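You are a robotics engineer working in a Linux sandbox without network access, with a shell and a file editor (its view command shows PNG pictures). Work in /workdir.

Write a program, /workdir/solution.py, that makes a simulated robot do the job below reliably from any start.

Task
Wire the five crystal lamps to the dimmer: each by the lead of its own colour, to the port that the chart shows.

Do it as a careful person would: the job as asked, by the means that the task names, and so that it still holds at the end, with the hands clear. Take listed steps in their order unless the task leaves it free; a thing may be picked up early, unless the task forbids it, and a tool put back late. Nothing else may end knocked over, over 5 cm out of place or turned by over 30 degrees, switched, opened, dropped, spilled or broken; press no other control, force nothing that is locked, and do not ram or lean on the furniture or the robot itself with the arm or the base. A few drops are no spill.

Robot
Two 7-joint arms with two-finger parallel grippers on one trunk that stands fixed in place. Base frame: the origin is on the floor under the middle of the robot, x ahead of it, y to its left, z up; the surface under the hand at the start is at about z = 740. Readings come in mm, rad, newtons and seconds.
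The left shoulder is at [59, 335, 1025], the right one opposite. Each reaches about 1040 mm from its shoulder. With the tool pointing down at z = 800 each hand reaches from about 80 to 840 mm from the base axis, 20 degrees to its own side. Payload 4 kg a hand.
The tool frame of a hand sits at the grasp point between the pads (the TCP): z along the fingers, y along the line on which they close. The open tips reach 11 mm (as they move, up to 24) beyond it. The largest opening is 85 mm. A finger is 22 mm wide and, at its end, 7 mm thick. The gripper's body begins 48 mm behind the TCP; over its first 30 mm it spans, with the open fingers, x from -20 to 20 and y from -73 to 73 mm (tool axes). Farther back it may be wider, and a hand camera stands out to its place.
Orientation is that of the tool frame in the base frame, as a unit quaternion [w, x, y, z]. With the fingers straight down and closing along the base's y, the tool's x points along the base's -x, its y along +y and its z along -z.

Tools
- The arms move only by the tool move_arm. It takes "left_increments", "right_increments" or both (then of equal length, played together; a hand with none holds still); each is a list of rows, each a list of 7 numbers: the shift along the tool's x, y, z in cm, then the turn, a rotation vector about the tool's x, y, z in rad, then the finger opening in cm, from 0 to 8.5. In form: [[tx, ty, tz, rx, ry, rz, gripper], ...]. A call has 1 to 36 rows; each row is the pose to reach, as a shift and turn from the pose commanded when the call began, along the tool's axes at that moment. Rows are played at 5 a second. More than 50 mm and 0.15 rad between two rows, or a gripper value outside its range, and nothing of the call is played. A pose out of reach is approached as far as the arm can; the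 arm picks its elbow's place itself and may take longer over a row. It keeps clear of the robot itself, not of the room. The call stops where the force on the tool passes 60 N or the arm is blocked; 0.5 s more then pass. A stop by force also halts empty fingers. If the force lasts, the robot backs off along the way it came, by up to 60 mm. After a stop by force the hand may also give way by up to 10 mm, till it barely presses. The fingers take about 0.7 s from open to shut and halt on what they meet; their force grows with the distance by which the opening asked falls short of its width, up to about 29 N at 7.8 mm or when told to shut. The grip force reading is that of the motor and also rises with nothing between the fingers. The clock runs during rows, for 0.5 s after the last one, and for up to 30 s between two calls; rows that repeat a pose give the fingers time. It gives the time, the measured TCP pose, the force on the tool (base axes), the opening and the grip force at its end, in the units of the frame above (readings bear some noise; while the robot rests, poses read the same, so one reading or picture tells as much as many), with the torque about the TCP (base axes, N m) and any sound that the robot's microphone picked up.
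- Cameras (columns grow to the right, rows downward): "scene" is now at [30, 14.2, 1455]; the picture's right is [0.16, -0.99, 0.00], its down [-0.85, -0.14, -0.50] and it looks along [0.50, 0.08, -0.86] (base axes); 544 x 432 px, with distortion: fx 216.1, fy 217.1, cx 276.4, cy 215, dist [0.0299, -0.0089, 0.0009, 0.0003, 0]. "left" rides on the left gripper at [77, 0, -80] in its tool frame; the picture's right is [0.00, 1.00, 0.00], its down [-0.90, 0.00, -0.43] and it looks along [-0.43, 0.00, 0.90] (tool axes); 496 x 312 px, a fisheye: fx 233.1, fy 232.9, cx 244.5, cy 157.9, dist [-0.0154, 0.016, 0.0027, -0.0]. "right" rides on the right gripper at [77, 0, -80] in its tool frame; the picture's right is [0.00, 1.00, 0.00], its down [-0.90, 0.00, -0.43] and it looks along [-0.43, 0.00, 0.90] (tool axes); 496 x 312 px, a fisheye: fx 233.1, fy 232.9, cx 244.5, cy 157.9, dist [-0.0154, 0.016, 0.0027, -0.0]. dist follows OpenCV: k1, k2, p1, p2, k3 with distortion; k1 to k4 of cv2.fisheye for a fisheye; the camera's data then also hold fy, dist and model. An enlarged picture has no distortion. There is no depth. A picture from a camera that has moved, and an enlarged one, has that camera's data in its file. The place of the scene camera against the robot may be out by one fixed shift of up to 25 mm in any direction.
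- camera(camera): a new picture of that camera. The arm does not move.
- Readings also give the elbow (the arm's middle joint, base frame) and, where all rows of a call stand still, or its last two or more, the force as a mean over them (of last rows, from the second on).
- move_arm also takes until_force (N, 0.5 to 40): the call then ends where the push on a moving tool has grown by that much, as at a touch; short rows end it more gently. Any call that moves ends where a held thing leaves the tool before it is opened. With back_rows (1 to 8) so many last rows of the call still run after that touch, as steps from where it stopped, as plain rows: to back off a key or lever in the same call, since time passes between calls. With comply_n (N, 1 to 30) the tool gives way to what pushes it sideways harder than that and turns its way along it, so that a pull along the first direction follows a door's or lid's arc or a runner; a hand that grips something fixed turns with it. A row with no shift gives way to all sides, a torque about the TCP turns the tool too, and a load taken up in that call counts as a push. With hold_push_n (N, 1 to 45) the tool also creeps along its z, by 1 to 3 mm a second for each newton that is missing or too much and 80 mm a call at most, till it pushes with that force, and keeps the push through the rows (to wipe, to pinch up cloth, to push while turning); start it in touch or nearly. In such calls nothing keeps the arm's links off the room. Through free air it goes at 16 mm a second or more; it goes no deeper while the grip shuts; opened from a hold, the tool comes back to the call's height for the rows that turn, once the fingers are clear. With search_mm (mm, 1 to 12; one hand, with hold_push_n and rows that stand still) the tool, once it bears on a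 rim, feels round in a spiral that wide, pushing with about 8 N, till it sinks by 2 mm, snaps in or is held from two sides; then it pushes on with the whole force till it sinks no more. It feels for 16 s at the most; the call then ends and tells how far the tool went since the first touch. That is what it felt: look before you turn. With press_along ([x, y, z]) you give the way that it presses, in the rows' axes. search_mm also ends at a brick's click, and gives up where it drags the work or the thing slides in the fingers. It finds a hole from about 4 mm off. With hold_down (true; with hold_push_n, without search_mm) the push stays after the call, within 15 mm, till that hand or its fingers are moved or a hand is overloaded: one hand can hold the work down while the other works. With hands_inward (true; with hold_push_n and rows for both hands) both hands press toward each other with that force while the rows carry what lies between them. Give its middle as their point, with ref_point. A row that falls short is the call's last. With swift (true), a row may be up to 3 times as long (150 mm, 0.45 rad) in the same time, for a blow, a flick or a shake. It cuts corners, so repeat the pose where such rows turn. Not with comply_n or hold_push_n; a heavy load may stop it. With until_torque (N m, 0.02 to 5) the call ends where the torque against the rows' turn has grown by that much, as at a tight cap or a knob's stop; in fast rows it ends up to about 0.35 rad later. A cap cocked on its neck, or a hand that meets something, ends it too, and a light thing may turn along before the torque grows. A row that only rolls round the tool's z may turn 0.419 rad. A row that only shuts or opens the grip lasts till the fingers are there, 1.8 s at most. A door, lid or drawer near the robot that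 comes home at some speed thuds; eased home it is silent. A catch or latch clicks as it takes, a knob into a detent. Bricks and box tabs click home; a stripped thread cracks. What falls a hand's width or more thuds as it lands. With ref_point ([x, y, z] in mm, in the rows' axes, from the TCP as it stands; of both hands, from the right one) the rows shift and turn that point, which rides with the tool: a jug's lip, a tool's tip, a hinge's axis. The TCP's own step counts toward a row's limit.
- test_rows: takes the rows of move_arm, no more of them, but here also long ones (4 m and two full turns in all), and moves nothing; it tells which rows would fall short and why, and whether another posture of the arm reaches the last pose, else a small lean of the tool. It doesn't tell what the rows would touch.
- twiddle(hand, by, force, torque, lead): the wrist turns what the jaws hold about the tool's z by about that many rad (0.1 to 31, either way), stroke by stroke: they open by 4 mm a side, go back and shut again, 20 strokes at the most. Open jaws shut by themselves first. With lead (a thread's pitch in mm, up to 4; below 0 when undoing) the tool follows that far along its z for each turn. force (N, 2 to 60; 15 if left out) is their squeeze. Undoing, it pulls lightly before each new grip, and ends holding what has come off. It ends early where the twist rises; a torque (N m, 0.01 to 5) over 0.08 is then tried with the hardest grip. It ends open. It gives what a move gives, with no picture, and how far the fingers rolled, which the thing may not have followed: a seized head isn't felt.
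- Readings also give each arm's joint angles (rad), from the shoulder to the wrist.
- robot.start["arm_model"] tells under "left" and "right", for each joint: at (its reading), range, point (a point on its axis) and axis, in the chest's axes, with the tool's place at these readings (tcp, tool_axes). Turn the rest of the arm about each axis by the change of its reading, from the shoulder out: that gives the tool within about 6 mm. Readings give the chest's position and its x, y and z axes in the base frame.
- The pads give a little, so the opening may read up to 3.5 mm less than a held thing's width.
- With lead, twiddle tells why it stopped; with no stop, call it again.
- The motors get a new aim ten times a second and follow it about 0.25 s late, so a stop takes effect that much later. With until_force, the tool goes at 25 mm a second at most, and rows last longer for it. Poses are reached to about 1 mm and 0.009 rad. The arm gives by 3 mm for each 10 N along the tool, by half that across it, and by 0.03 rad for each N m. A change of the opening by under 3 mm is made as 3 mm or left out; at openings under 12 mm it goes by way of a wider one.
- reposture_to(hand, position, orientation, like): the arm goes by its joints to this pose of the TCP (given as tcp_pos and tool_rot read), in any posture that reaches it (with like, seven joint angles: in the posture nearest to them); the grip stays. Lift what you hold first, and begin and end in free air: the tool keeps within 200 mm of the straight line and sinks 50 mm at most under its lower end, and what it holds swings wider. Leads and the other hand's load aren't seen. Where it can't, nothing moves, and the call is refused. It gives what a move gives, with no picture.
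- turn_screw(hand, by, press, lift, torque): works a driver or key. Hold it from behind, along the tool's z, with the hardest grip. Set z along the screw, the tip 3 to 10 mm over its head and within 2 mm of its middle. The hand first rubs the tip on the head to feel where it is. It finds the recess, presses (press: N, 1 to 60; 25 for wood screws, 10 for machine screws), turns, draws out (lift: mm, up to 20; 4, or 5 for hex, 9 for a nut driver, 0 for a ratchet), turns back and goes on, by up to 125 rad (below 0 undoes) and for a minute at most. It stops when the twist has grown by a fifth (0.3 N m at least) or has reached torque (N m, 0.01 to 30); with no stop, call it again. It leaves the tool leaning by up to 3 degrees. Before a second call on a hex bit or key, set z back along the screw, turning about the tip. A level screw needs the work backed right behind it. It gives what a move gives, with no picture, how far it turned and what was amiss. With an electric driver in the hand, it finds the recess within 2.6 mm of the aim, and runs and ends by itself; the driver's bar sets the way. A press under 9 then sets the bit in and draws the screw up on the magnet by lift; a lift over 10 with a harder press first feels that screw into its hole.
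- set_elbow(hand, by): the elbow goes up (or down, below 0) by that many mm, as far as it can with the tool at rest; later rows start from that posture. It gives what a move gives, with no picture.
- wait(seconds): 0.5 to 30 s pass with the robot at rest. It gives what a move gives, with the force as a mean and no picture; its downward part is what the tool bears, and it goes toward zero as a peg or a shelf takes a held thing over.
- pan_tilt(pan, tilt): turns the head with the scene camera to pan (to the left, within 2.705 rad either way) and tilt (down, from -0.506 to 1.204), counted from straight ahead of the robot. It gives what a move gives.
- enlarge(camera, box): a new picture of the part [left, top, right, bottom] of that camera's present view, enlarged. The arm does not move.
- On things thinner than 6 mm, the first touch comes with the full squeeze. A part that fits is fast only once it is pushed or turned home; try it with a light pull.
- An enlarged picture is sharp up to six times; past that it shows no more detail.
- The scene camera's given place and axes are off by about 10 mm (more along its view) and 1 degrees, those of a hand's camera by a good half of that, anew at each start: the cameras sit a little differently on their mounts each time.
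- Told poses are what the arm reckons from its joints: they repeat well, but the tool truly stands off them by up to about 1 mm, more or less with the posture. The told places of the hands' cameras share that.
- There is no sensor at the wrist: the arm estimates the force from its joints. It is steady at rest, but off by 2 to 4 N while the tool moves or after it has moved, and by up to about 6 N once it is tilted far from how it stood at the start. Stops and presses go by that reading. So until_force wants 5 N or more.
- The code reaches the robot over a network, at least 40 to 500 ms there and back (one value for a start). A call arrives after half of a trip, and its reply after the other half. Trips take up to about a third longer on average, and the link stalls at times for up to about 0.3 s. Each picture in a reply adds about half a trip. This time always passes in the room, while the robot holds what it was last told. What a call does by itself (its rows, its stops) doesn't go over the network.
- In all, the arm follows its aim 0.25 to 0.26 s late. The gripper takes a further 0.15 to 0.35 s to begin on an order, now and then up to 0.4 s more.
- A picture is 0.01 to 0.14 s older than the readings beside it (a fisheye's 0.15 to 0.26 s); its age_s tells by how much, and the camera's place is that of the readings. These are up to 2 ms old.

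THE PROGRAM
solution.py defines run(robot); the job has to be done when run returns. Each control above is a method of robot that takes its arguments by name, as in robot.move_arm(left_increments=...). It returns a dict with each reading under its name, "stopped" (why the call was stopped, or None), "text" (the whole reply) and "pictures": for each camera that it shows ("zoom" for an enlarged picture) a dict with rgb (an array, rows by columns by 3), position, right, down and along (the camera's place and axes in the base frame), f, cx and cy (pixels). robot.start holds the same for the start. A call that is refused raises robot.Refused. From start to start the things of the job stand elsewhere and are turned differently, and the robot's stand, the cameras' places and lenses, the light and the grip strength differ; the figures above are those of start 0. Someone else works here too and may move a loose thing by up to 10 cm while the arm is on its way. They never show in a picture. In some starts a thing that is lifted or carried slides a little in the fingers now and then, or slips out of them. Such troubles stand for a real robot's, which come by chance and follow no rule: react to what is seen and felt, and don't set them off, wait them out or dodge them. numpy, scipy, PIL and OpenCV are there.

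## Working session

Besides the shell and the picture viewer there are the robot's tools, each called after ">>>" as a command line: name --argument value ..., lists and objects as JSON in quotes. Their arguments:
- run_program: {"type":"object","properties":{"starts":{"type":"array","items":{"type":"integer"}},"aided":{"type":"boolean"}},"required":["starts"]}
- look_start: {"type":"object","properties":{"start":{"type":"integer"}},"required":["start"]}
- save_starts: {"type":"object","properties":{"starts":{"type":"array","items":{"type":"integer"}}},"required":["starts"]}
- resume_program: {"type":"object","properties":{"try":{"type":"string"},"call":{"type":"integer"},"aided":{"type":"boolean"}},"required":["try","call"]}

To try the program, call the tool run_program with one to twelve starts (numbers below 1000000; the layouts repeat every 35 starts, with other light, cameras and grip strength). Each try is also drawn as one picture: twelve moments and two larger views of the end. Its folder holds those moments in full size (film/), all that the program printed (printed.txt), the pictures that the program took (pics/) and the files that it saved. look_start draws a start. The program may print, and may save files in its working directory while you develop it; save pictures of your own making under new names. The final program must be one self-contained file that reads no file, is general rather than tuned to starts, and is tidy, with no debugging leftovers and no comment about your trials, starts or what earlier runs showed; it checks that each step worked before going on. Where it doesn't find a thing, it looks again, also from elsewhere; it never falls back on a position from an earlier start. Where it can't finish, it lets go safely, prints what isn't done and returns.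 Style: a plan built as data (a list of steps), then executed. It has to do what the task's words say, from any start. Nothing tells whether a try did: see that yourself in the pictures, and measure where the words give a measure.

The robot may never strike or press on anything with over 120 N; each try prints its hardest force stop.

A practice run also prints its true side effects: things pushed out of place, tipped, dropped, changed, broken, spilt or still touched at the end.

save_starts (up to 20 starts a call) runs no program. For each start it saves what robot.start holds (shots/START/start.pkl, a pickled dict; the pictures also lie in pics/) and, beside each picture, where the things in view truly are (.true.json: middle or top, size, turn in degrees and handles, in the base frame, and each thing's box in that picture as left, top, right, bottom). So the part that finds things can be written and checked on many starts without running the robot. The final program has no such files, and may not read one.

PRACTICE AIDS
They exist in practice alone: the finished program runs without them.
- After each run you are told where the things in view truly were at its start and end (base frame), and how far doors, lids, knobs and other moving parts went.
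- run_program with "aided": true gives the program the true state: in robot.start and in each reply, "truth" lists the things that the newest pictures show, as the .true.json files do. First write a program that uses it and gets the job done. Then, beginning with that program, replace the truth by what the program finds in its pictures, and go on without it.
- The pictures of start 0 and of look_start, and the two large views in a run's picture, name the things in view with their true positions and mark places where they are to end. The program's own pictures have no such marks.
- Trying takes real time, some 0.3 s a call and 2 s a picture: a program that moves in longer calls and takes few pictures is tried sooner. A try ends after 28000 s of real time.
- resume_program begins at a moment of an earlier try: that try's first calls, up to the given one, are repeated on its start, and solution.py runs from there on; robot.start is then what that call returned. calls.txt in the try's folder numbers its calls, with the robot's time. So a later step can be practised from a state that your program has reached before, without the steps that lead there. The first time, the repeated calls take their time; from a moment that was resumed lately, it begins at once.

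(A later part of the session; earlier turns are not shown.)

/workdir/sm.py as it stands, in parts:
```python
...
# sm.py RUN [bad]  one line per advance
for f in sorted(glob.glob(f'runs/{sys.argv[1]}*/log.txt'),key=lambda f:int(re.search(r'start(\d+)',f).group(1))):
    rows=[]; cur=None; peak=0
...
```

```bash
cd /workdir && cat src/e_measure.py; python sm.py 047 bad | cut -c1-210
```

```text
# ---------------------------------------------------------------------------------- measuring at close range

def socket_marks(shot, fixture):
    """Pixel centres of round marks like this fixture's sockets: pale rings on the dimmer, a dark hole on a lamp."""
    scale = shot.scale(fixture.centre)
    diameter, sign = (12.5, 1) if fixture.is_dimmer else (7.0, -1)
    grey = sign * cv2.GaussianBlur(shot.rgb.mean(-1).astype(np.float32), (0, 0), max(0.6, 0.2 * scale))
    window = np.ones((int(0.8 * diameter * scale) | 1,) * 2, np.uint8)
    high, low = cv2.dilate(grey, window), cv2.erode(grey, window)
    mask = ((2 * grey > high + low) & (high - low > 18)).astype(np.uint8)
    contours, links = cv2.findContours(mask, cv2.RETR_CCOMP, cv2.CHAIN_APPROX_NONE)
    marks = []
    for k, contour in enumerate(contours):
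        child, parent = links[0, k, 2:]
        if parent >= 0 or len(contour) < 20:
            continue
        middle, sizes, _ = cv2.fitEllipse(contour)
        area = cv2.contourArea(contour)
        hollow = child >= 0 and cv2.contourArea(contours[child]) > 0.15 * area
        size = (max(sizes) + 1) / shot.scale(shot.hit(middle, SOCKET_Z))
        if (hollow == fixture.is_dimmer and abs(area - np.pi / 4 * np.prod(sizes)) < 0.04 * area
                and min(sizes) > 0.3 * max(sizes) and 0.75 < size / diameter < 1.3):
            marks.append(middle)
    return np.array(marks).reshape(-1, 2)


def match_ports(shot, marks, dimmer, within):
    """(port, pixel) for each mark that lies near a port."""
    pairs = []
    for mark in marks:
        gaps = [flat_distance(shot.hit(mark, SOCKET_Z), dimmer.socket(port)) for port in PORTS]
        if min(gaps) < within:
            pairs.append((PORTS[int(np.argmin(gaps))], mark))
    return pairs


def dimmer_from_row(shot, marks):
    """The dimmer, if five of these marks stand in an even row."""
    points = shot.hit(marks, SOCKET_Z)
    for first, last in product(points, points):
        across = first - last
        if across[1] > 0 and abs(np.linalg.norm(across) / (4 * PORT_PITCH) - 1) < 0.15:
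            if all(np.linalg.norm(points - last - across * k / 4, axis=1).min() < 4 for k in (1, 2, 3)):
                return Fixture((first + last) / 2, float(np.arctan2(-across[0], across[1])), True)
    return None


def finger_seam(shot, pose):
    """The pixel at which the dark seam between the pale pads of a shut hand at this pose is seen."""
    tcp, tool = pose
    view = Map([shot], tcp + tool @ SEAM, tool[:, 2], tool[:, 1], (-7, 7), (-14, 14), cell=0.1)
    light = np.log(np.median(view.rgb.mean(-1), 0) + 10)
    pad = ndimage.uniform_filter1d(light, 25)
    contrast = np.minimum(np.roll(pad, 27), np.roll(pad, -27)) - ndimage.uniform_filter1d(light, 9)
    near = 40 + np.argmax(contrast[40:-40]) + np.arange(-14, 15)
    darkness = np.maximum(min(light[near[0]], light[near[-1]]) - light[near], 1e-6)
    return shot.project(view.world([np.average(near, weights=darkness), 70]))


def fit_hand_camera(sightings, dimmer, seam):
    """The camera's fix and the dimmer that agree with all (shot, port, pixel), and the misfit in mm.

    The seam, as (shot, the hand's pose, pixel), has to lie midway between the fingers.
    """
    def off_seam(fix):
        shot, (tcp, tool), pixel = seam
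        shot.correct(fix)
        middle = tcp + tool @ SEAM
        return (shot.project(middle) - pixel)[:1] / shot.scale(middle)

    def placed(x):
        return Fixture(dimmer.centre + [x[6], x[7], 0], dimmer.yaw + x[8], True)

    def errors(x):
        return np.concatenate([(shot.correct(x[:6]).project(placed(x).socket(port)) - pixel) / shot.scale(dimmer.centre)
                               for shot, port, pixel in sightings])

    def residuals(x):
        return np.concatenate([errors(x) / 0.25, off_seam(x[:6]) / 0.02, x[:3] / 7, x[3:6] / 0.012])

    x = least_squares(residuals, np.zeros(9), loss="soft_l1", f_scale=2.0,
                      x_scale=[1, 1, 1, 0.01, 0.01, 0.01, 1, 1, 0.01]).x
    return x[:6], placed(x), float(np.median(np.abs(errors(x))))


def fit_head_camera(shot, pixels, points):
    """The fix with which the head camera sees these points at these pixels."""
    def errors(fix):
        miss = shot.correct(fix).project(points) - pixels
        return np.concatenate([miss.ravel(), fix[:3] / 18, fix[3:] / 0.018])

    return least_squares(errors, np.zeros(6), loss="soft_l1", f_scale=2.0, x_scale=[1, 1, 1, 0.002, 0.002, 0.002]).x


def silhouette(shot, plug, margin=0.0):
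    """How much of each pixel the plug's body and cone cover."""
    across = np.cross(UP, plug.axis)
    across /= np.linalg.norm(across)
    rim = circle(1.0, 24) @ np.array([across, np.cross(plug.axis, across)])
    mask = np.zeros(shot.rgb.shape[:2], np.uint8)
    for ends in (((BODY / 2, 6.9), (-BODY / 2, 6.9)), ((-BODY / 2, 4.5), (-BODY / 2 - CONE, 3.0))):
        uv = shot.project(np.concatenate([plug.centre + along * plug.axis + (radius + margin) * rim
                                          for along, radius in ends]))
        cv2.fillConvexPoly(mask, cv2.convexHull(np.round(16 * uv).astype(np.int32)), 255, cv2.LINE_AA, 4)
    return mask / np.float32(255)


def fit_plug(shot, like, plug):
    """A plug that lies on the table, fitted to its outline; and the share of that outline which it fills."""
    evidence = cv2.GaussianBlur(like, (0, 0), 0.6 * shot.scale(plug.centre)) - 0.5

    def placed(x):
        return Plug(plug.centre + [x[0], x[1], 0], heading(plug.yaw + x[2] / 20))

    best = minimize(lambda x: -(evidence * silhouette(shot, placed(x))).sum(), np.zeros(3), method="Nelder-Mead",
                    options={"initial_simplex": np.vstack([np.zeros(3), 2 * np.eye(3)]), "xatol": 0.05, "fatol": 5}).x
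    mask = silhouette(shot, placed(best))
    return placed(best), float((like * mask).sum() / max(mask.sum(), 1.0))


def plug_offsets(shot, colour, plug):
    """How far ahead of this place a gripped plug rests and how far its nose points down, from its rims."""
    rims = [(BODY / 2, 6.0, 1, range(-40, 41, 10)), (-BODY / 2, 6.0, -1, (-135, -127, -120, -112, 112, 120, 127, 135)),
            (-BODY / 2, 6.0, 0, range(-45, 46, 15)), (-BODY / 2 - CONE, 3.0, 0, range(-60, 61, 20))]
    along, across, up, outward, weights = np.array([
        (place, radius * np.sin(angle), radius * np.cos(angle), outward, 1 / len(angles))
        for place, radius, outward, angles in rims for angle in np.radians(angles)]).T
    shifts, pitches = np.array(list(product(np.arange(-12, 12.1, 0.2), np.arange(-0.12, 0.3, 0.01)))).T
    cos, sin = np.cos(pitches)[:, None], np.sin(pitches)[:, None]
    local = shifts[:, None] + cos * along + sin * up, across, BODY / 2 * abs(sin) - sin * along + cos * up
    points = plug.centre + np.stack(np.broadcast_arrays(*local), -1) @ plug.frame

    def step(layers, width):
        ahead, behind = (shot.project(points + side * width * plug.axis) for side in (1, -1))
        return np.array([sample(layer, behind) - sample(layer, ahead) for layer in layers])

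    log = np.log(cv2.GaussianBlur(shot.rgb.astype(np.float32), (0, 0), 1.0) + 20)
    edges = np.minimum(np.linalg.norm(step(cv2.split(log), 0.5), axis=0), 0.6)
    outline = outward * step([Tones(shot.rgb, shot.scale(plug.centre)).likeness(colour)], 3.0)[0]
    best = np.argmax((edges + 0.4 * outline) @ weights)
    return float(shifts[best]), float(pitches[best])


def strange_share(shot, colour, plug):
    """The share of a held plug's outline in which something of another colour is seen."""
    inside = silhouette(shot, plug, -2.2) > 0.5
    return float(Tones(shot.rgb).unlike(colour)[inside].mean()) if inside.any() else 1.0


class Surroundings:
    """A close view of the table round a place on a lead: the lead's own points, and those of other leads."""

    def __init__(self, shot, colour, place, fixtures):
        self.view = view = Map.level([shot], place.centre, (-70, 60), (-60, 60), place.yaw, cell=0.5)
        tones, free = Tones(view.rgb, 2.0), view.shown & ~view.hidden_by(fixtures)
        self.like = tones.likeness(colour) * free
        others = (np.max([tones.likeness(other) for other in COLOURS if other != colour], 0) > 0.5) & free
        self.own, self.others = (morph(mask, cv2.MORPH_OPEN, 5) for mask in (self.like > 0.5, others))
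        self.grey = tones.strength < 0.4

    def coordinates(self, place):
        return np.moveaxis((self.view.points - place.centre) @ place.frame[:2].T, -1, 0)

    def cord_near(self, place):
        """The stretch of the lead's own cord that runs past this place, if there is one."""
        along, across = self.coordinates(place)
        labels, count = ndimage.label(self.own & (abs(along) < 14) & (abs(across) < 32))
        stretches = [(along[labels == k], across[labels == k]) for k in range(1, count + 1)]
        lines = [np.polyfit(a, b, 1) for a, b in stretches if np.ptp(a) > 22 and len(a) < 4 * 9 * 28]
        if not lines:
            return None
        slope, aside = min(lines, key=lambda line: abs(line[1]))
        return Plug(place.centre + aside * place.frame[1], heading(place.yaw + np.arctan(slope)))

    def obstacles(self, place):
        """What is not this plug or stretch of cord, with its coordinates."""
        along, across = self.coordinates(place)
        pin = self.grey & (abs(along - BODY / 2 - PIN / 2) < 8) & (abs(across) < 4)
        found = self.others & ~pin | self.own & (abs(across) > 11) & (along > -BODY / 2 - CONE)
        return along[found], across[found]

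    def in_the_way(self, place, half_width):
        """The area of other cords in a strip across this place, as long as the fingers are wide."""
        along, across = self.obstacles(place)
        return 0.25 * np.count_nonzero((abs(along - 2) < 17) & (abs(across) < half_width))

    def way_out(self, plug):
        """How far the plug has to be drawn back to get it from under what lies on its nose."""
        along, across = self.obstacles(plug)
        over = along[(abs(across) < 4) & (along > 0) & (along < 30)]
        return 38 - float(over.min()) if len(over) > 20 else 0.0
== 047_start36 12 moves; peaks 17 17 16 9 11 8 10 17 17 22
c123 s43 pu (583,-42|7) opt[35.8,14,70] l0.1,light T0.80/30 re(591,8|0) P2.0/18 P0.5/21 !NOHOLE (713.3,32.2,770.0|-10.2) [[708.1 -4.9 H =>1 16N
c204 s58 or (572,150|-11) l0.1 !NOHOLE (713.2,31.7,770.0|-8.9) [[707.8 -5.0  H =>2 11N
c314 s85 wh (595,-237|-74) r0.1 !NOHOLE (713.3,30.8,770.0|-8.9) [[714.3 30.2  H =>4 17N
c401 s105 bl (568,128|77) l0.1 !NOHOLE (714.0,30.4,770.0|-8.9) [] H =>3 22N
c453 t862 !END []
== 047_start44 13 moves; peaks 14 19 20 9 16 6 16 16 13 7
c241 s69 bl (574,233|83) l0.1 p3.4 l0.1,light p6.9 T0.80/30 re(667,107|22) P2.0/18 P2.0/24 P-0.1/26 !NOHOLE (729.0,83.4,770.0|1.7) [[726.4 119.8  H =>3 6N
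c288 s78 or (626,172|12) l0.1 !NOHOLE (727.1,84.1,770.0|1.7) [[728.9 48.0 7 H =>2 16N
c402 s105 wh (546,-134|-89) opt[158,14,70] r0.1,light p-4.0 sh-3.8 re(630,-120|-22) P3.4/20 P0.3/18 !NOHOLE (728.6,83.9,770.0|1.7) [] H LU1.4/9.7 spot(501,-107|-57) !white plug has shifted in fingers
c438 s113 wh (502,-106|-86) r0.1 p5.2 r0.1,light re(681,-59|-17) P4.2/18 P4.0/23 P0.3/20 !NOHOLE (731.9,84.1,770.0|1.3) [] H =>4 7N
c500 t1022 !END []
== 047_start46 14 moves; peaks 11 12 9 18 17 10 11 16 13 15
c151 s50 wh (446,-347|-77) r0.1 !NOHOLE (618.3,-127.7,770.0|2.0) [[618.6 -128 H LU-1.8/4.0 =>4 18N
c223 s65 gr (519,-86|73) fill0.80 opt[158.8,164,70] !DRAW green (519,-86|73) 215 <r0,cord,y3> (472,-207|61) (432,-331|72) cord 0.000 r0.1,cord,y3.1 w3.1
c240 s70 gr (476,-212|71) opt[50,14,70] r0.1,light,y-0.4 p4.0 re(543,-212|0) P2.6/25 P0.4/27 !NOHOLE (617.5,-128.9,770.0|1.3) [[619.9 -128 H =>5 10N
c315 s85 bl (478,6|90) fill0.84 opt[134,23.8,70] l0.1,light p16.0 T0.40/30 re(570,-21|22) P4.7/23 P0.8/20 !NOHOLE (620.0,-129.2,770.0|1.3) [[618.5 -92. H LU-0.40/13.8 spot(474,-68|22) !blue plug has shifted in 
c395 s100 or (489,-24|-51) fill0.84 opt[94.8,28.2,70] l0.1,light !orange plug does not sit cleanly in fingers
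c407 s105 or (429,-27|-32) opt[44,14,70] l0.1,light T0.80/30 re(448,26|0) P2.6/22 P2.5/30 P2.4/38 !NOHOLE (618.1,-129.2,770.0|1.3) [] H LU1.8/7.4 spot(486,52|0) !orange plug has shifted in fingers
c482 s120 or (537,15|-11) opt[3.2,14,70] l0.1 T0.80/30 !NOHOLE (620.5,-127.9,770.0|2.4) [] H =>2 15N
c533 t1114 !END []
== 047_start48 11 moves; peaks 17 5 18 17 14 16 14 6 9 8
c200 s59 or (483,44|-7) l0.1 !NOHOLE (604.1,-78.9,770.0|-7.0) [[605.0 -78. H =>2 14N
c302 s81 wh (465,-279|-90) r0.1 !NOHOLE (604.7,-78.6,770.0|-7.7) [[603.8 -79. H =>4 6N
c382 s101 bl (522,57|83) l0.1 p13.2 l0.1,light p13.2 T0.60/30 re(554,41|0) P0.4/16 !NOHOLE (604.7,-78.8,770.0|-6.7) [] H =>3 8N
c440 t877 !END []
== 047_start49 18 moves; peaks 17 11 16 9 16 14 11 11 17 23
c88 s37 gr (556,-139|62) opt[77.2,14,70] !high [2.2 -0.57 3.0] [-2.2 -2.7 2.6] None !fingers did not get down to table
c97 s41 gr (556,-139|62) opt[56.8,64,70] !high [3.7 1.7 7.2] [-0.40 -1.5 13.1] None !fingers did not get down to table
c106 s45 gr (556,-139|62) opt[79.8,64,70] !high [1.4 -0.24 2.8] [2.0 -1.7 3.8] None !fingers did not get down to table
c116 s49 gr (556,-139|62) opt[74.8,114,70] !DRAW green (556,-139|62) 66 <r06,cord,y0> (532,-179|60) (466,-200|25) cord 0.000 !green cord does not lie free there
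c125 s54 gr (557,-139|62) opt[71.8,114,170] !high [3.0 1.6 6.8] [1.9 0.30 11.5] None !fingers did not get down to table
c135 s58 gr (556,-139|62) opt[120.5,114,170] !high [0.69 -1.0 2.1] [1.4 -1.4 2.4] None !fingers did not get down to table
c275 s84 bl (472,139|-19) r0.1 !SNAG z829.6 F[-1.2 0.40 -1.7] row 2 force
c293 s89 bl (473,138|-13) opt[50,14,10] !DRAW blue (473,138|-13) 37 <l0,cord,y0> (439,145|-10) (389,145|0) cord 0.000 l0.1,cord w6.9 !blue lead was not gripped cleanly
c308 s94 bl (509,247|-9) l0.1 !NOHOLE (677.5,-113.7,770.0|-12.4) [[686.0 -7 H =>3 16N
c486 s130 wh (528,-293|-70) opt[37.5,14,70] r0.1,light re(461,-234|-34) P1.2/25 P0.5/32 H LU2.2/-5.7 !AG[-4.7 =>4 23N
c559 t1104 !END []
== 047_start54 15 moves; peaks 11 12 12 16 13 9 13 14 17 16
c122 s44 or (541,52|36) l0.1 !NOHOLE (618.4,-64.4,770.0|8.8) [[617.9 -64.5 H =>2 12N
c222 s66 gr (522,-126|-57) opt[68.5,14,70] r0.1,light p4.6 re(496,-172|0) !SNAG z829.3 F[0.000 2.7 -2.4] row 5 force P3.4/19 P3.2/25 P3.1/32 !NOHOLE (618.5,-64.7,770.0|8.8) [[616.7 -64.2 !SNAG z879.4 F[-1.6 7.0
c250 s72 gr (487,-115|-95) fill0.78 opt[168,176,70] !DRAW green (487,-115|-95) 157 <r0,cord,y3> (531,-134|77) (431,-271|54) cord 0.000 r0.1,cord,y3.1 w3.2
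c281 s81 gr (431,-137|-126) r0.1 !NOHOLE (618.5,-64.7,770.0|8.8) [[616.6 -64.3 H =>5 9N
c351 s96 bl (468,34|78) l0.1 !NOHOLE (616.3,-64.0,770.0|9.5) [[623.7 -99.9 H =>3 14N
c390 s104 wh (544,-390|6) fill0.82 opt[78.2,65,70] r0.1,light !white plug does not sit cleanly in fingers
c402 s109 wh (545,-390|7) fill0.82 opt[82.2,125.5,70] !DRAW white (545,-390|7) 50 <r0,cord,y0> (486,-394|4) (416,-394|0) cord 0.000 r0.1,cord w3.6
c450 s121 wh (492,-299|-74) opt[166.5,14,70] r0.1,light re(557,-304|-74) P3.1/23 P0.5/27 !NOHOLE (619.1,-64.6,770.0|9.2) [] H =>4 16N
c509 t1044 !END []
== 047_start70 13 moves; peaks 18 15 15 14 14 15 11 16 12 19
c127 s44 or (459,140|-19) l0.1 !NOHOLE (607.1,38.4,770.0|-8.1) [[607.3 39.4  H =>2 15N
c236 s66 wh (466,-172|-77) r0.1 !NOHOLE (607.1,39.2,770.0|-8.8) [[607.6 39.1  H =>4 15N
c276 s74 gr (547,-116|8) opt[142.8,68.8,70] r0.1,light w2.7 !green lead was not gripped cleanly
c331 s85 gr (552,-121|3) opt[160.5,83.5,70] !DRAW green (552,-121|3) 50 <l0,cord,y0> (492,-125|3) (422,-125|0) cord 0.000 l0.1,cord w3.6
c428 s109 bl (421,179|95) opt[81.2,14,70] l0.1,light re(449,110|0) P0.6/22 !NOHOLE (607.8,38.7,770.0|-9.1) [] H =>3 19N
c485 t914 !END []
== 047_start72 15 moves; peaks 13 21 6 17 11 17 14 21 4 14
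c193 s58 gr !DRAW green (615,90|-52) 153 <l0,cord,y0> (459,159|-10) (459,-30|24) cord 0.000 l0.1,cord w3.3
c245 s69 gr (566,144|65) fill0.79 opt[145,82.2,70] !DRAW green (566,144|65) 143 <l0,cord,y0> (540,29|80) (452,-92|54) cord 0.000 l0.1,cord w2.7
c331 s88 wh (475,-152|-87) opt[114.2,14,70] r0.1,light re(561,-132|0) P2.7/21 P1.8/25 P0.7/31 !NOHOLE (671.3,83.7,770.0|13.3) [[671.7 84.2  H =>4 21N
c380 s96 bl (621,406|15) fill0.61 !blue plug could not be made out
c387 s100 bl !DRAW blue (627,407|15) 79 <l0,cord,y0> (538,381|15) (433,415|-18) cord 0.000 l0.1,cord w3.3
c446 s116 bl (485,200|85) opt[56.5,14,70] l0.1,light re(609,191|17) P4.9/27 P4.5/32 P0.8/32 !NOHOLE (671.1,83.4,770.0|13.3) [] H =>3 14N
c505 t1136 !END []
== 047_start73 17 moves; peaks 11 16 10 15 11 12 27 23 10 16 11
c123 s43 pu (479,-190|-26) fill0.84 opt[110.2,113,70] !DRAW purple (479,-190|-26) 40 <l0,cord,y0> (447,-175|-26) (397,-175|0) cord 0.000 l0.1,cord w6.4 !purple lead was not gripped cleanly
c175 s55 pu (479,-190|-27) opt[108.2,107,170] r0.1,light w2.9 !purple lead was not gripped cleanly
c187 s59 pu (484,-183|-16) opt[123.8,73.8,170] r0.1,light re(508,-241|0) P0.4/24 !NOHOLE (589.0,-259.0,770.0|1.1) [] =>L 15N
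c255 s74 bl (386,76|91) opt[99.5,14,70] l0.1,light p4.0 re(424,10|0) P0.4/25 !NOHOLE (606.9,-73.3,770.0|16.6) [[618.0 -107 H =>3 12N
c300 s82 or (514,-19|22) opt[158,14,70] l0.1,light !orange plug does not sit cleanly in fingers
c312 s87 or (477,137|45) l0.1 =>L 27N FAIL spot(448,178|0)
c382 s101 or (509,3|-49) l0.1 !NOHOLE (606.7,-73.2,770.0|17.0) [[617.4 -107 H =>2 10N
c422 s109 wh (452,-354|-18) opt[264.8,16.2,70] r0.1,light w14.8 !white lead was not gripped cleanly
c434 s113 wh (451,-355|-19) opt[239.5,64,70] r0.1,light w14.8 !white lead was not gripped cleanly
c445 s117 wh (451,-356|-20) opt[230.5,114,70] !DRAW white (451,-356|-20) 82 <l0,cord,y0> (363,-323|-21) (253,-323|-0) cord 0.000 l0.1,cord w3.2
c497 s129 wh (367,-282|-96) opt[76.2,14,70] r0.1,light p3.4 re(533,-229|0) P0.5/21 !NOHOLE (607.3,-73.2,770.0|17.0) [] H =>4 11N
c555 t1046 !END []
== 047_start74 16 moves; peaks 12 15 20 18 9 10 6 16 6 19
c204 s59 or (501,84|-21) l0.1 !NOHOLE (605.7,-21.8,770.0|-10.9) [[606.1 -21 H =>2 9N
c316 s86 bl (419,107|95) opt[90.8,14,70] l0.1,light re(423,39|0) P0.5/23 !NOHOLE (605.4,-20.4,770.0|-11.9) [[599.4 -56 H =>3 16N
c362 s94 wh (541,-311|-25) opt[156.8,14,70] !high [3.2 3.6 14.9] [-1.9 2.3 5.2] stopped i !fingers did not get down to table
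c372 s98 wh (541,-311|-25) opt[153,64,70] !high [2.7 3.1 15.2] [-2.6 2.5 6.1] stopped i !fingers did not get down to table
c381 s102 wh (541,-312|-25) opt[154.2,114,70] !DRAW white (541,-312|-25) 232 <r0,cord,y0> (478,-282|-27) (356,-370|6) cord 5.2 r0.1,cord w3.5 !SNAG z801.3 F[5.6 3.4 -0.10] row 3 force
c398 s107 wh (537,-313|-26) opt[154.2,114,170] !high [2.8 0.29 14.0] [-3.4 0.20 6.3] stopped !fingers did not get down to table
c407 s111 wh (489,-416|-15) r0.1 !NOHOLE (606.7,-20.5,770.0|-11.6) [] H =>4 6N
c442 s119 wh (544,-291|-10) fill0.67 opt[146.5,203,70] !DRAW white (544,-291|-10) 322 <r0,cord,y0> (371,-176|-103) (430,4|-108) cord 0.000 r0.1,cord w2.3
c510 t988 !END []
== 047_start75 14 moves; peaks 8 7 15 12 17 13 14 15 8 13
c139 s49 or (565,138|38) l0.1 !NOHOLE (654.2,34.5,770.0|-0.2) [[654.1 35.0  H =>2 15N
c180 s57 or (490,229|31) l0.1 !NOHOLE (754.9,382.4,770.0|-9.9) [] =>L 12N
c252 s72 gr (551,120|95) opt[4.2,14,70] l0.1 p6.3 sh9.0 l0.1,light p9.7 sh-3.6 T0.60/30 !SNAG z821.2 F[1.3 -5.2 -0.90] row 7 force
c272 s78 gr (561,93|87) fill0.69 opt[273.5,290.8,70] !DRAW green (561,93|87) 111 <l0,cord,y0> (557,10|85) (468,-54|50) cord 0.000 l0.1,cord w2.4
c364 s97 wh (485,-214|-88) opt[84,14,70] r0.1,light re(557,-168|-17) P3.6/22 P0.8/25 !NOHOLE (655.5,35.8,770.0|-0.5) [[656.0 35.6  H =>4 15N
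c512 t1022 !END []
== 047_start77 14 moves; peaks 20 20 19 15 17 14 12 15 11 23 19
c88 s37 gr (591,-3|63) r0.1,y-0.2 p4.0 r0.1,light p5.2 sh-4.6 re(631,-37|0) P4.0/21 P0.7/21 H LU0.20/3.4 =>5 20N FAIL spot(559,-36|0)
c143 s45 gr (554,-40|47) r0.1 p4.0 r0.1,light re(655,-144|22) P4.5/23 P2.7/24 P0.8/28 !NOHOLE (705.8,-24.6,770.0|-2.2) [[708.9 -64. H =>5 19N
c310 s80 wh (596,-251|-79) opt[17,14,70] r0.1,light p13.8 re(659,-184|-11) P4.0/21 P0.9/20 !NOHOLE (709.0,-28.6,770.0|-0.5) [[709.4 -28. H =>4 12N
c358 s88 pu (608,-141|3) fill0.77 opt[149,84.5,70] !DRAW purple (608,-141|3) 103 <l0,cord,y0> (513,-145|0) (479,-41|-34) cord 0.000 l0.1,cord w2.9
c490 s119 bl (533,124|94) opt[59.2,14,70] l0.1,light re(565,55|0) P4.5/23 P0.5/23 !NOHOLE (711.2,-28.8,770.0|-0.1) [] H =>3 19N
c548 t1071 !END []
```

```bash
cd /workdir && grep -H "MOVED\|UNDONE\|HEARD\|not where\|slipped\|STEP\|UNWIND\|TIGHT\|RISE\|PRESSED\|WRONGROW" runs/04[347]_*/log.txt | sed 's#runs/##; s#/log.txt##' | cut -c1-200 | head -70
```

```text
043_start46:c42 s19 t55 STEP calibrate the right camera the right hand fell short of its pose
043_start46:c59 s26 t74 STEP calibrate the right camera the right hand fell short of its pose
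043_start46:c76 s33 t93 STEP calibrate the right camera the right hand fell short of its pose
044_start36:c242 s63 t418 MOVED dimmer (719.8,25.8,770.0|-4.8) (725.7,21.6,770.0|-1.9)
044_start36:c561 s144 t1070 TROUBLE the white plug is not where it was seen
044_start36:c582 s158 t1103 TROUBLE the white plug is not where it was seen
044_start36:c582 s158 t1103 STEP connect the white lead the white lead is not fully plugged in
044_start36:c812 s220 t1587    HEARD heard: pop
044_start36:c820 s223 t1606 UNDONE the white lead in port 4
044_start36:c937 s261 t1862 STEP connect the white lead the white lead is not fully plugged in
044_start36:c958 s274 t1903 TROUBLE the white plug is not where it was seen
044_start36:c1068 s315 t2188 TROUBLE the white plug is not where it was seen
044_start36:c1092 s323 t2245 STEP connect the white lead the white lead is not fully plugged in
044_start41:c512 s124 t1059 MOVED dimmer (621.9,-20.5,770.0|0.6) (629.9,-24.4,770.0|0.6)
044_start44:c428 s133 t903 STEP connect the blue lead the blue lead is not fully plugged in
044_start44:c662 s220 t1456 STEP connect the blue lead the blue lead is not fully plugged in
044_start44:c733 s266 t1543 STEP connect the blue lead the blue lead is not fully plugged in
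044_start46:c58 s29 t74 MOVED? green (612.6,-516.5,770.0|-29.1) None
044_start46:c61 s32 t74 MOVED? green (612.6,-516.5,770.0|-29.1) None
044_start46:c90 s39 t134 MOVED? green (612.6,-516.5,770.0|-29.1) None
044_start46:c157 s53 t269 MOVED? green (611.2,-516.7,770.0|-29.5) None
044_start46:c173 s58 t307 MOVED? green (611.2,-516.7,770.0|-29.5) None
044_start46:c331 s94 t629 MOVED? green (611.2,-516.7,770.0|-29.5) None
044_start46:c339 s97 t643 MOVED? green (611.2,-516.7,770.0|-29.5) None
044_start46:c347 s100 t658 MOVED? green (611.2,-516.7,770.0|-29.5) None
044_start46:c355 s103 t671 MOVED? green (611.2,-516.7,770.0|-29.5) None
044_start46:c363 s106 t685 MOVED? green (611.2,-516.7,770.0|-29.5) None
044_start46:c379 s112 t713 MOVED? green (611.2,-516.7,770.0|-29.5) None
044_start46:c387 s115 t726 MOVED? green (611.2,-516.7,770.0|-29.5) None
044_start46:c395 s118 t740 MOVED? green (611.2,-516.7,770.0|-29.5) None
044_start46:c403 s121 t753 MOVED? green (611.2,-516.7,770.0|-29.5) None
044_start46:c411 s124 t767 MOVED? green (611.2,-516.7,770.0|-29.5) None
044_start46:c419 s127 t779 MOVED? green (611.2,-516.7,770.0|-29.5) None
044_start46:c422 s127 t785 STEP connect the white lead the white lead is not fully plugged in
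044_start46:c427 s130 t793 MOVED? green (611.2,-516.7,770.0|-29.5) None
044_start48:c64 s30 t77 MOVED? green (610.7,-483.6,770.0|-11.0) None
044_start48:c67 s33 t77 MOVED? green (610.7,-483.6,770.0|-11.0) None
044_start48:c161 s54 t273 MOVED? green (610.4,-483.0,770.0|-11.0) None
044_start48:c288 s81 t541 MOVED? green (610.4,-483.0,770.0|-11.0) None
044_start48:c317 s87 t628 MOVED? green (610.4,-483.0,770.0|-11.0) None
044_start48:c346 s93 t714 MOVED? green (610.4,-483.0,770.0|-11.0) None
044_start48:c354 s96 t730 MOVED? green (610.4,-483.0,770.0|-11.0) None
044_start48:c415 s111 t849 MOVED? green (610.4,-483.0,770.0|-11.0) None
044_start48:c418 s114 t849 MOVED? green (610.4,-483.0,770.0|-11.0) None
044_start48:c426 s117 t868 MOVED? green (610.4,-483.0,770.0|-11.0) None
044_start48:c429 s120 t868 MOVED? green (610.4,-483.0,770.0|-11.0) None
044_start48:c437 s123 t886 MOVED? green (610.4,-483.0,770.0|-11.0) None
044_start48:c440 s126 t886 MOVED? green (610.4,-483.0,770.0|-11.0) None
044_start48:c448 s129 t904 STEP connect the white lead the white lead is not fully plugged in
044_start48:c572 s166 t1195 UNDONE the green lead in its lamp
044_start48:c590 s173 t1228 MOVED? green (610.4,-483.0,770.0|-11.0) None
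044_start48:c605 s177 t1260 MOVED? green (610.4,-483.0,770.0|-11.0) (580.6,-457.9,770.0|5.7)
044_start48:c620 s181 t1292 MOVED? green (580.6,-457.9,770.0|5.7) None
044_start48:c635 s185 t1323 MOVED? green (580.6,-457.9,770.0|5.7) None
044_start48:c651 s189 t1360 MOVED? green (580.6,-457.9,770.0|5.7) None
044_start48:c666 s193 t1391 MOVED? green (580.6,-457.9,770.0|5.7) None
044_start48:c675 s197 t1414 MOVED? green (580.6,-457.9,770.0|5.7) None
044_start48:c690 s201 t1446 MOVED? green (580.6,-457.9,770.0|5.7) None
044_start48:c696 s202 t1460    HEARD heard: pop
044_start48:c704 s205 t1485 MOVED? green (580.6,-457.9,770.0|5.7) (597.6,-471.9,770.0|-17.2)
044_start48:c744 s215 t1559 MOVED? green (598.4,-468.0,770.0|-16.5) None
044_start48:c752 s218 t1575 MOVED? green (598.4,-468.0,770.0|-16.5) None
044_start48:c768 s224 t1604 MOVED? green (598.4,-468.0,770.0|-16.5) None
044_start48:c780 s228 t1631 MOVED? green (598.4,-468.0,770.0|-16.5) None
044_start48:c788 s231 t1646 MOVED? green (598.4,-468.0,770.0|-16.5) None
044_start48:c798 s235 t1671 MOVED? green (598.4,-468.0,770.0|-16.5) None
044_start48:c806 s238 t1686 MOVED? green (598.4,-468.0,770.0|-16.5) None
044_start48:c822 s244 t1717 MOVED? green (598.4,-468.0,770.0|-16.5) None
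044_start48:c835 s248 t1746 MOVED? green (598.4,-468.0,770.0|-16.5) None
044_start48:c843 s251 t1761 MOVED? green (598.4,-468.0,770.0|-16.5) None
```

```bash
cd /workdir && grep -h "TROUBLE" runs/0[34]*/log.txt | sed 's/^c[0-9]* s[0-9]* t[0-9]* //; s/purple\|orange\|blue\|white\|green/C/; s/left\|right/H/g; s/row [0-9]*/row/; s/port [0-9]/port/' | cut -c1-90 | sort | uniq -c | sort -rn | head -30; grep -l "slipped" runs/*/log.txt; grep -h "HEARD" runs/*/log.txt | awk '{$1=$2=$3="";print}' | sort | uniq -c; ls runs | wc -l
```

```text
    110 TROUBLE the H hand fell short of its pose
     50 TROUBLE the C plug can't be got at
     44 TROUBLE the C lead in port did not go home
     42 TROUBLE the fingers did not get down to the table
     38 TROUBLE the C lead was not gripped cleanly
     28 TROUBLE the H hand was stopped: stopped in row (H hand): the force on the tool changed by 
     27 TROUBLE the C plug could not be made out
     19 TROUBLE the C plug is not where it was seen
     19 TROUBLE the C cord does not lie free there
     17 TROUBLE the C plug does not sit cleanly in the fingers
     10 TROUBLE the C plug has shifted in the fingers
      6 TROUBLE the H hand was stopped: stopped in row (H hand): the force on the tool passed its 
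      5 TROUBLE the H hand was stopped: stopped in row (H hand): the held thing H the tool; the co
      3 TROUBLE the pin met nothing
      3 TROUBLE the C lead in its lamp did not go home
      1 TROUBLE the C plug has slipped out
runs/036_start11/log.txt
     16    HEARD heard: pop
      4    HEARD heard: thud
137
```

```bash
cd /workdir && cat src/[a-z]_*.py | grep -v '#dev' | awk 'length>120{print NR": "length": "$0}'; cat ed.py
```

```text
275: 122:         if self.pose(hand)[0][2] > 970 and np.abs(np.subtract(self.reading[hand + "_joint angles"], POSTURE)).max() > 1.2:
421: 121:         return (self.chroma @ np.array(HUES[colour]) < np.maximum(0.12, 0.6 * self.strength)) & (self.light > np.log(45))
527: 121:             best = score, replace(turned, centre=dimmer.centre + [2 * row - spare, 2 * column - spare, 0] @ turned.frame)
536: 122:     like = tones.likeness(colour) if colour in HUES else (tones.light > tones.table_light - 0.4) * (tones.strength < 0.45)
557: 121:     lamps = [Fixture(hole, face_heading(shots, hole, np.arange(-0.8, 0.8, 0.02))) for hole in view.world(peaks[:, ::-1])]
691: 122:         cost = np.where(seen, 1 + 1 / (0.3 + self.distance(~own)[tuple(cells.T)]), np.where(others[tuple(cells.T)], 3, 5))
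739: 127:                     and all(flat_distance(plug.centre + ahead * plug.axis, home) > 21 for home in homes for ahead in (0, 25))):
1047: 121:         reply = self.rig.move(self.hand, *[shifted(origin, np.array(point) @ self.frame) for point in points], **options)
1364: 121:             shot = rig.look(hand, block(self.dimmer.centre, self.dimmer.yaw, (-spare, spare), (-80 - spare, 80 + spare)))
1634: 126:                   + 0.25 * np.linalg.norm(centres - seat.centre, axis=1) + np.maximum(0, (plug.centre - centres) @ plug.axis))
1658: 123:         """Bring what the hand holds down at the first of these spots that its lead lets it get to, or else where it is."""
1725: 124:                     yield from [(costs[k] + 10 * n, grip, place, goal) for n, grip in enumerate(grips) if costs[k] < np.inf]
1761: 125:             if looks == 3 or self.clearance(hand, [(position, axes)], 14) < 8 or beyond < FINGERTIP + 8 and abs(beside) < 28:
1772: 121:         """With the plug just before its socket, measure once more where the hole lies. Returns the grip as it is now."""
def sub(path, *pairs):
    s=open(path).read()
    for a,b in pairs:
        assert s.count(a)==1,(path,a,s.count(a))
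        s=s.replace(a,b)
    open(path,'w').write(s)
def cut(path,a,b,new):
    s=open(path).read(); i=s.index(a); j=s.index(b,i) if b else len(s); open(path,'w').write(s[:i]+new+s[j:])
```

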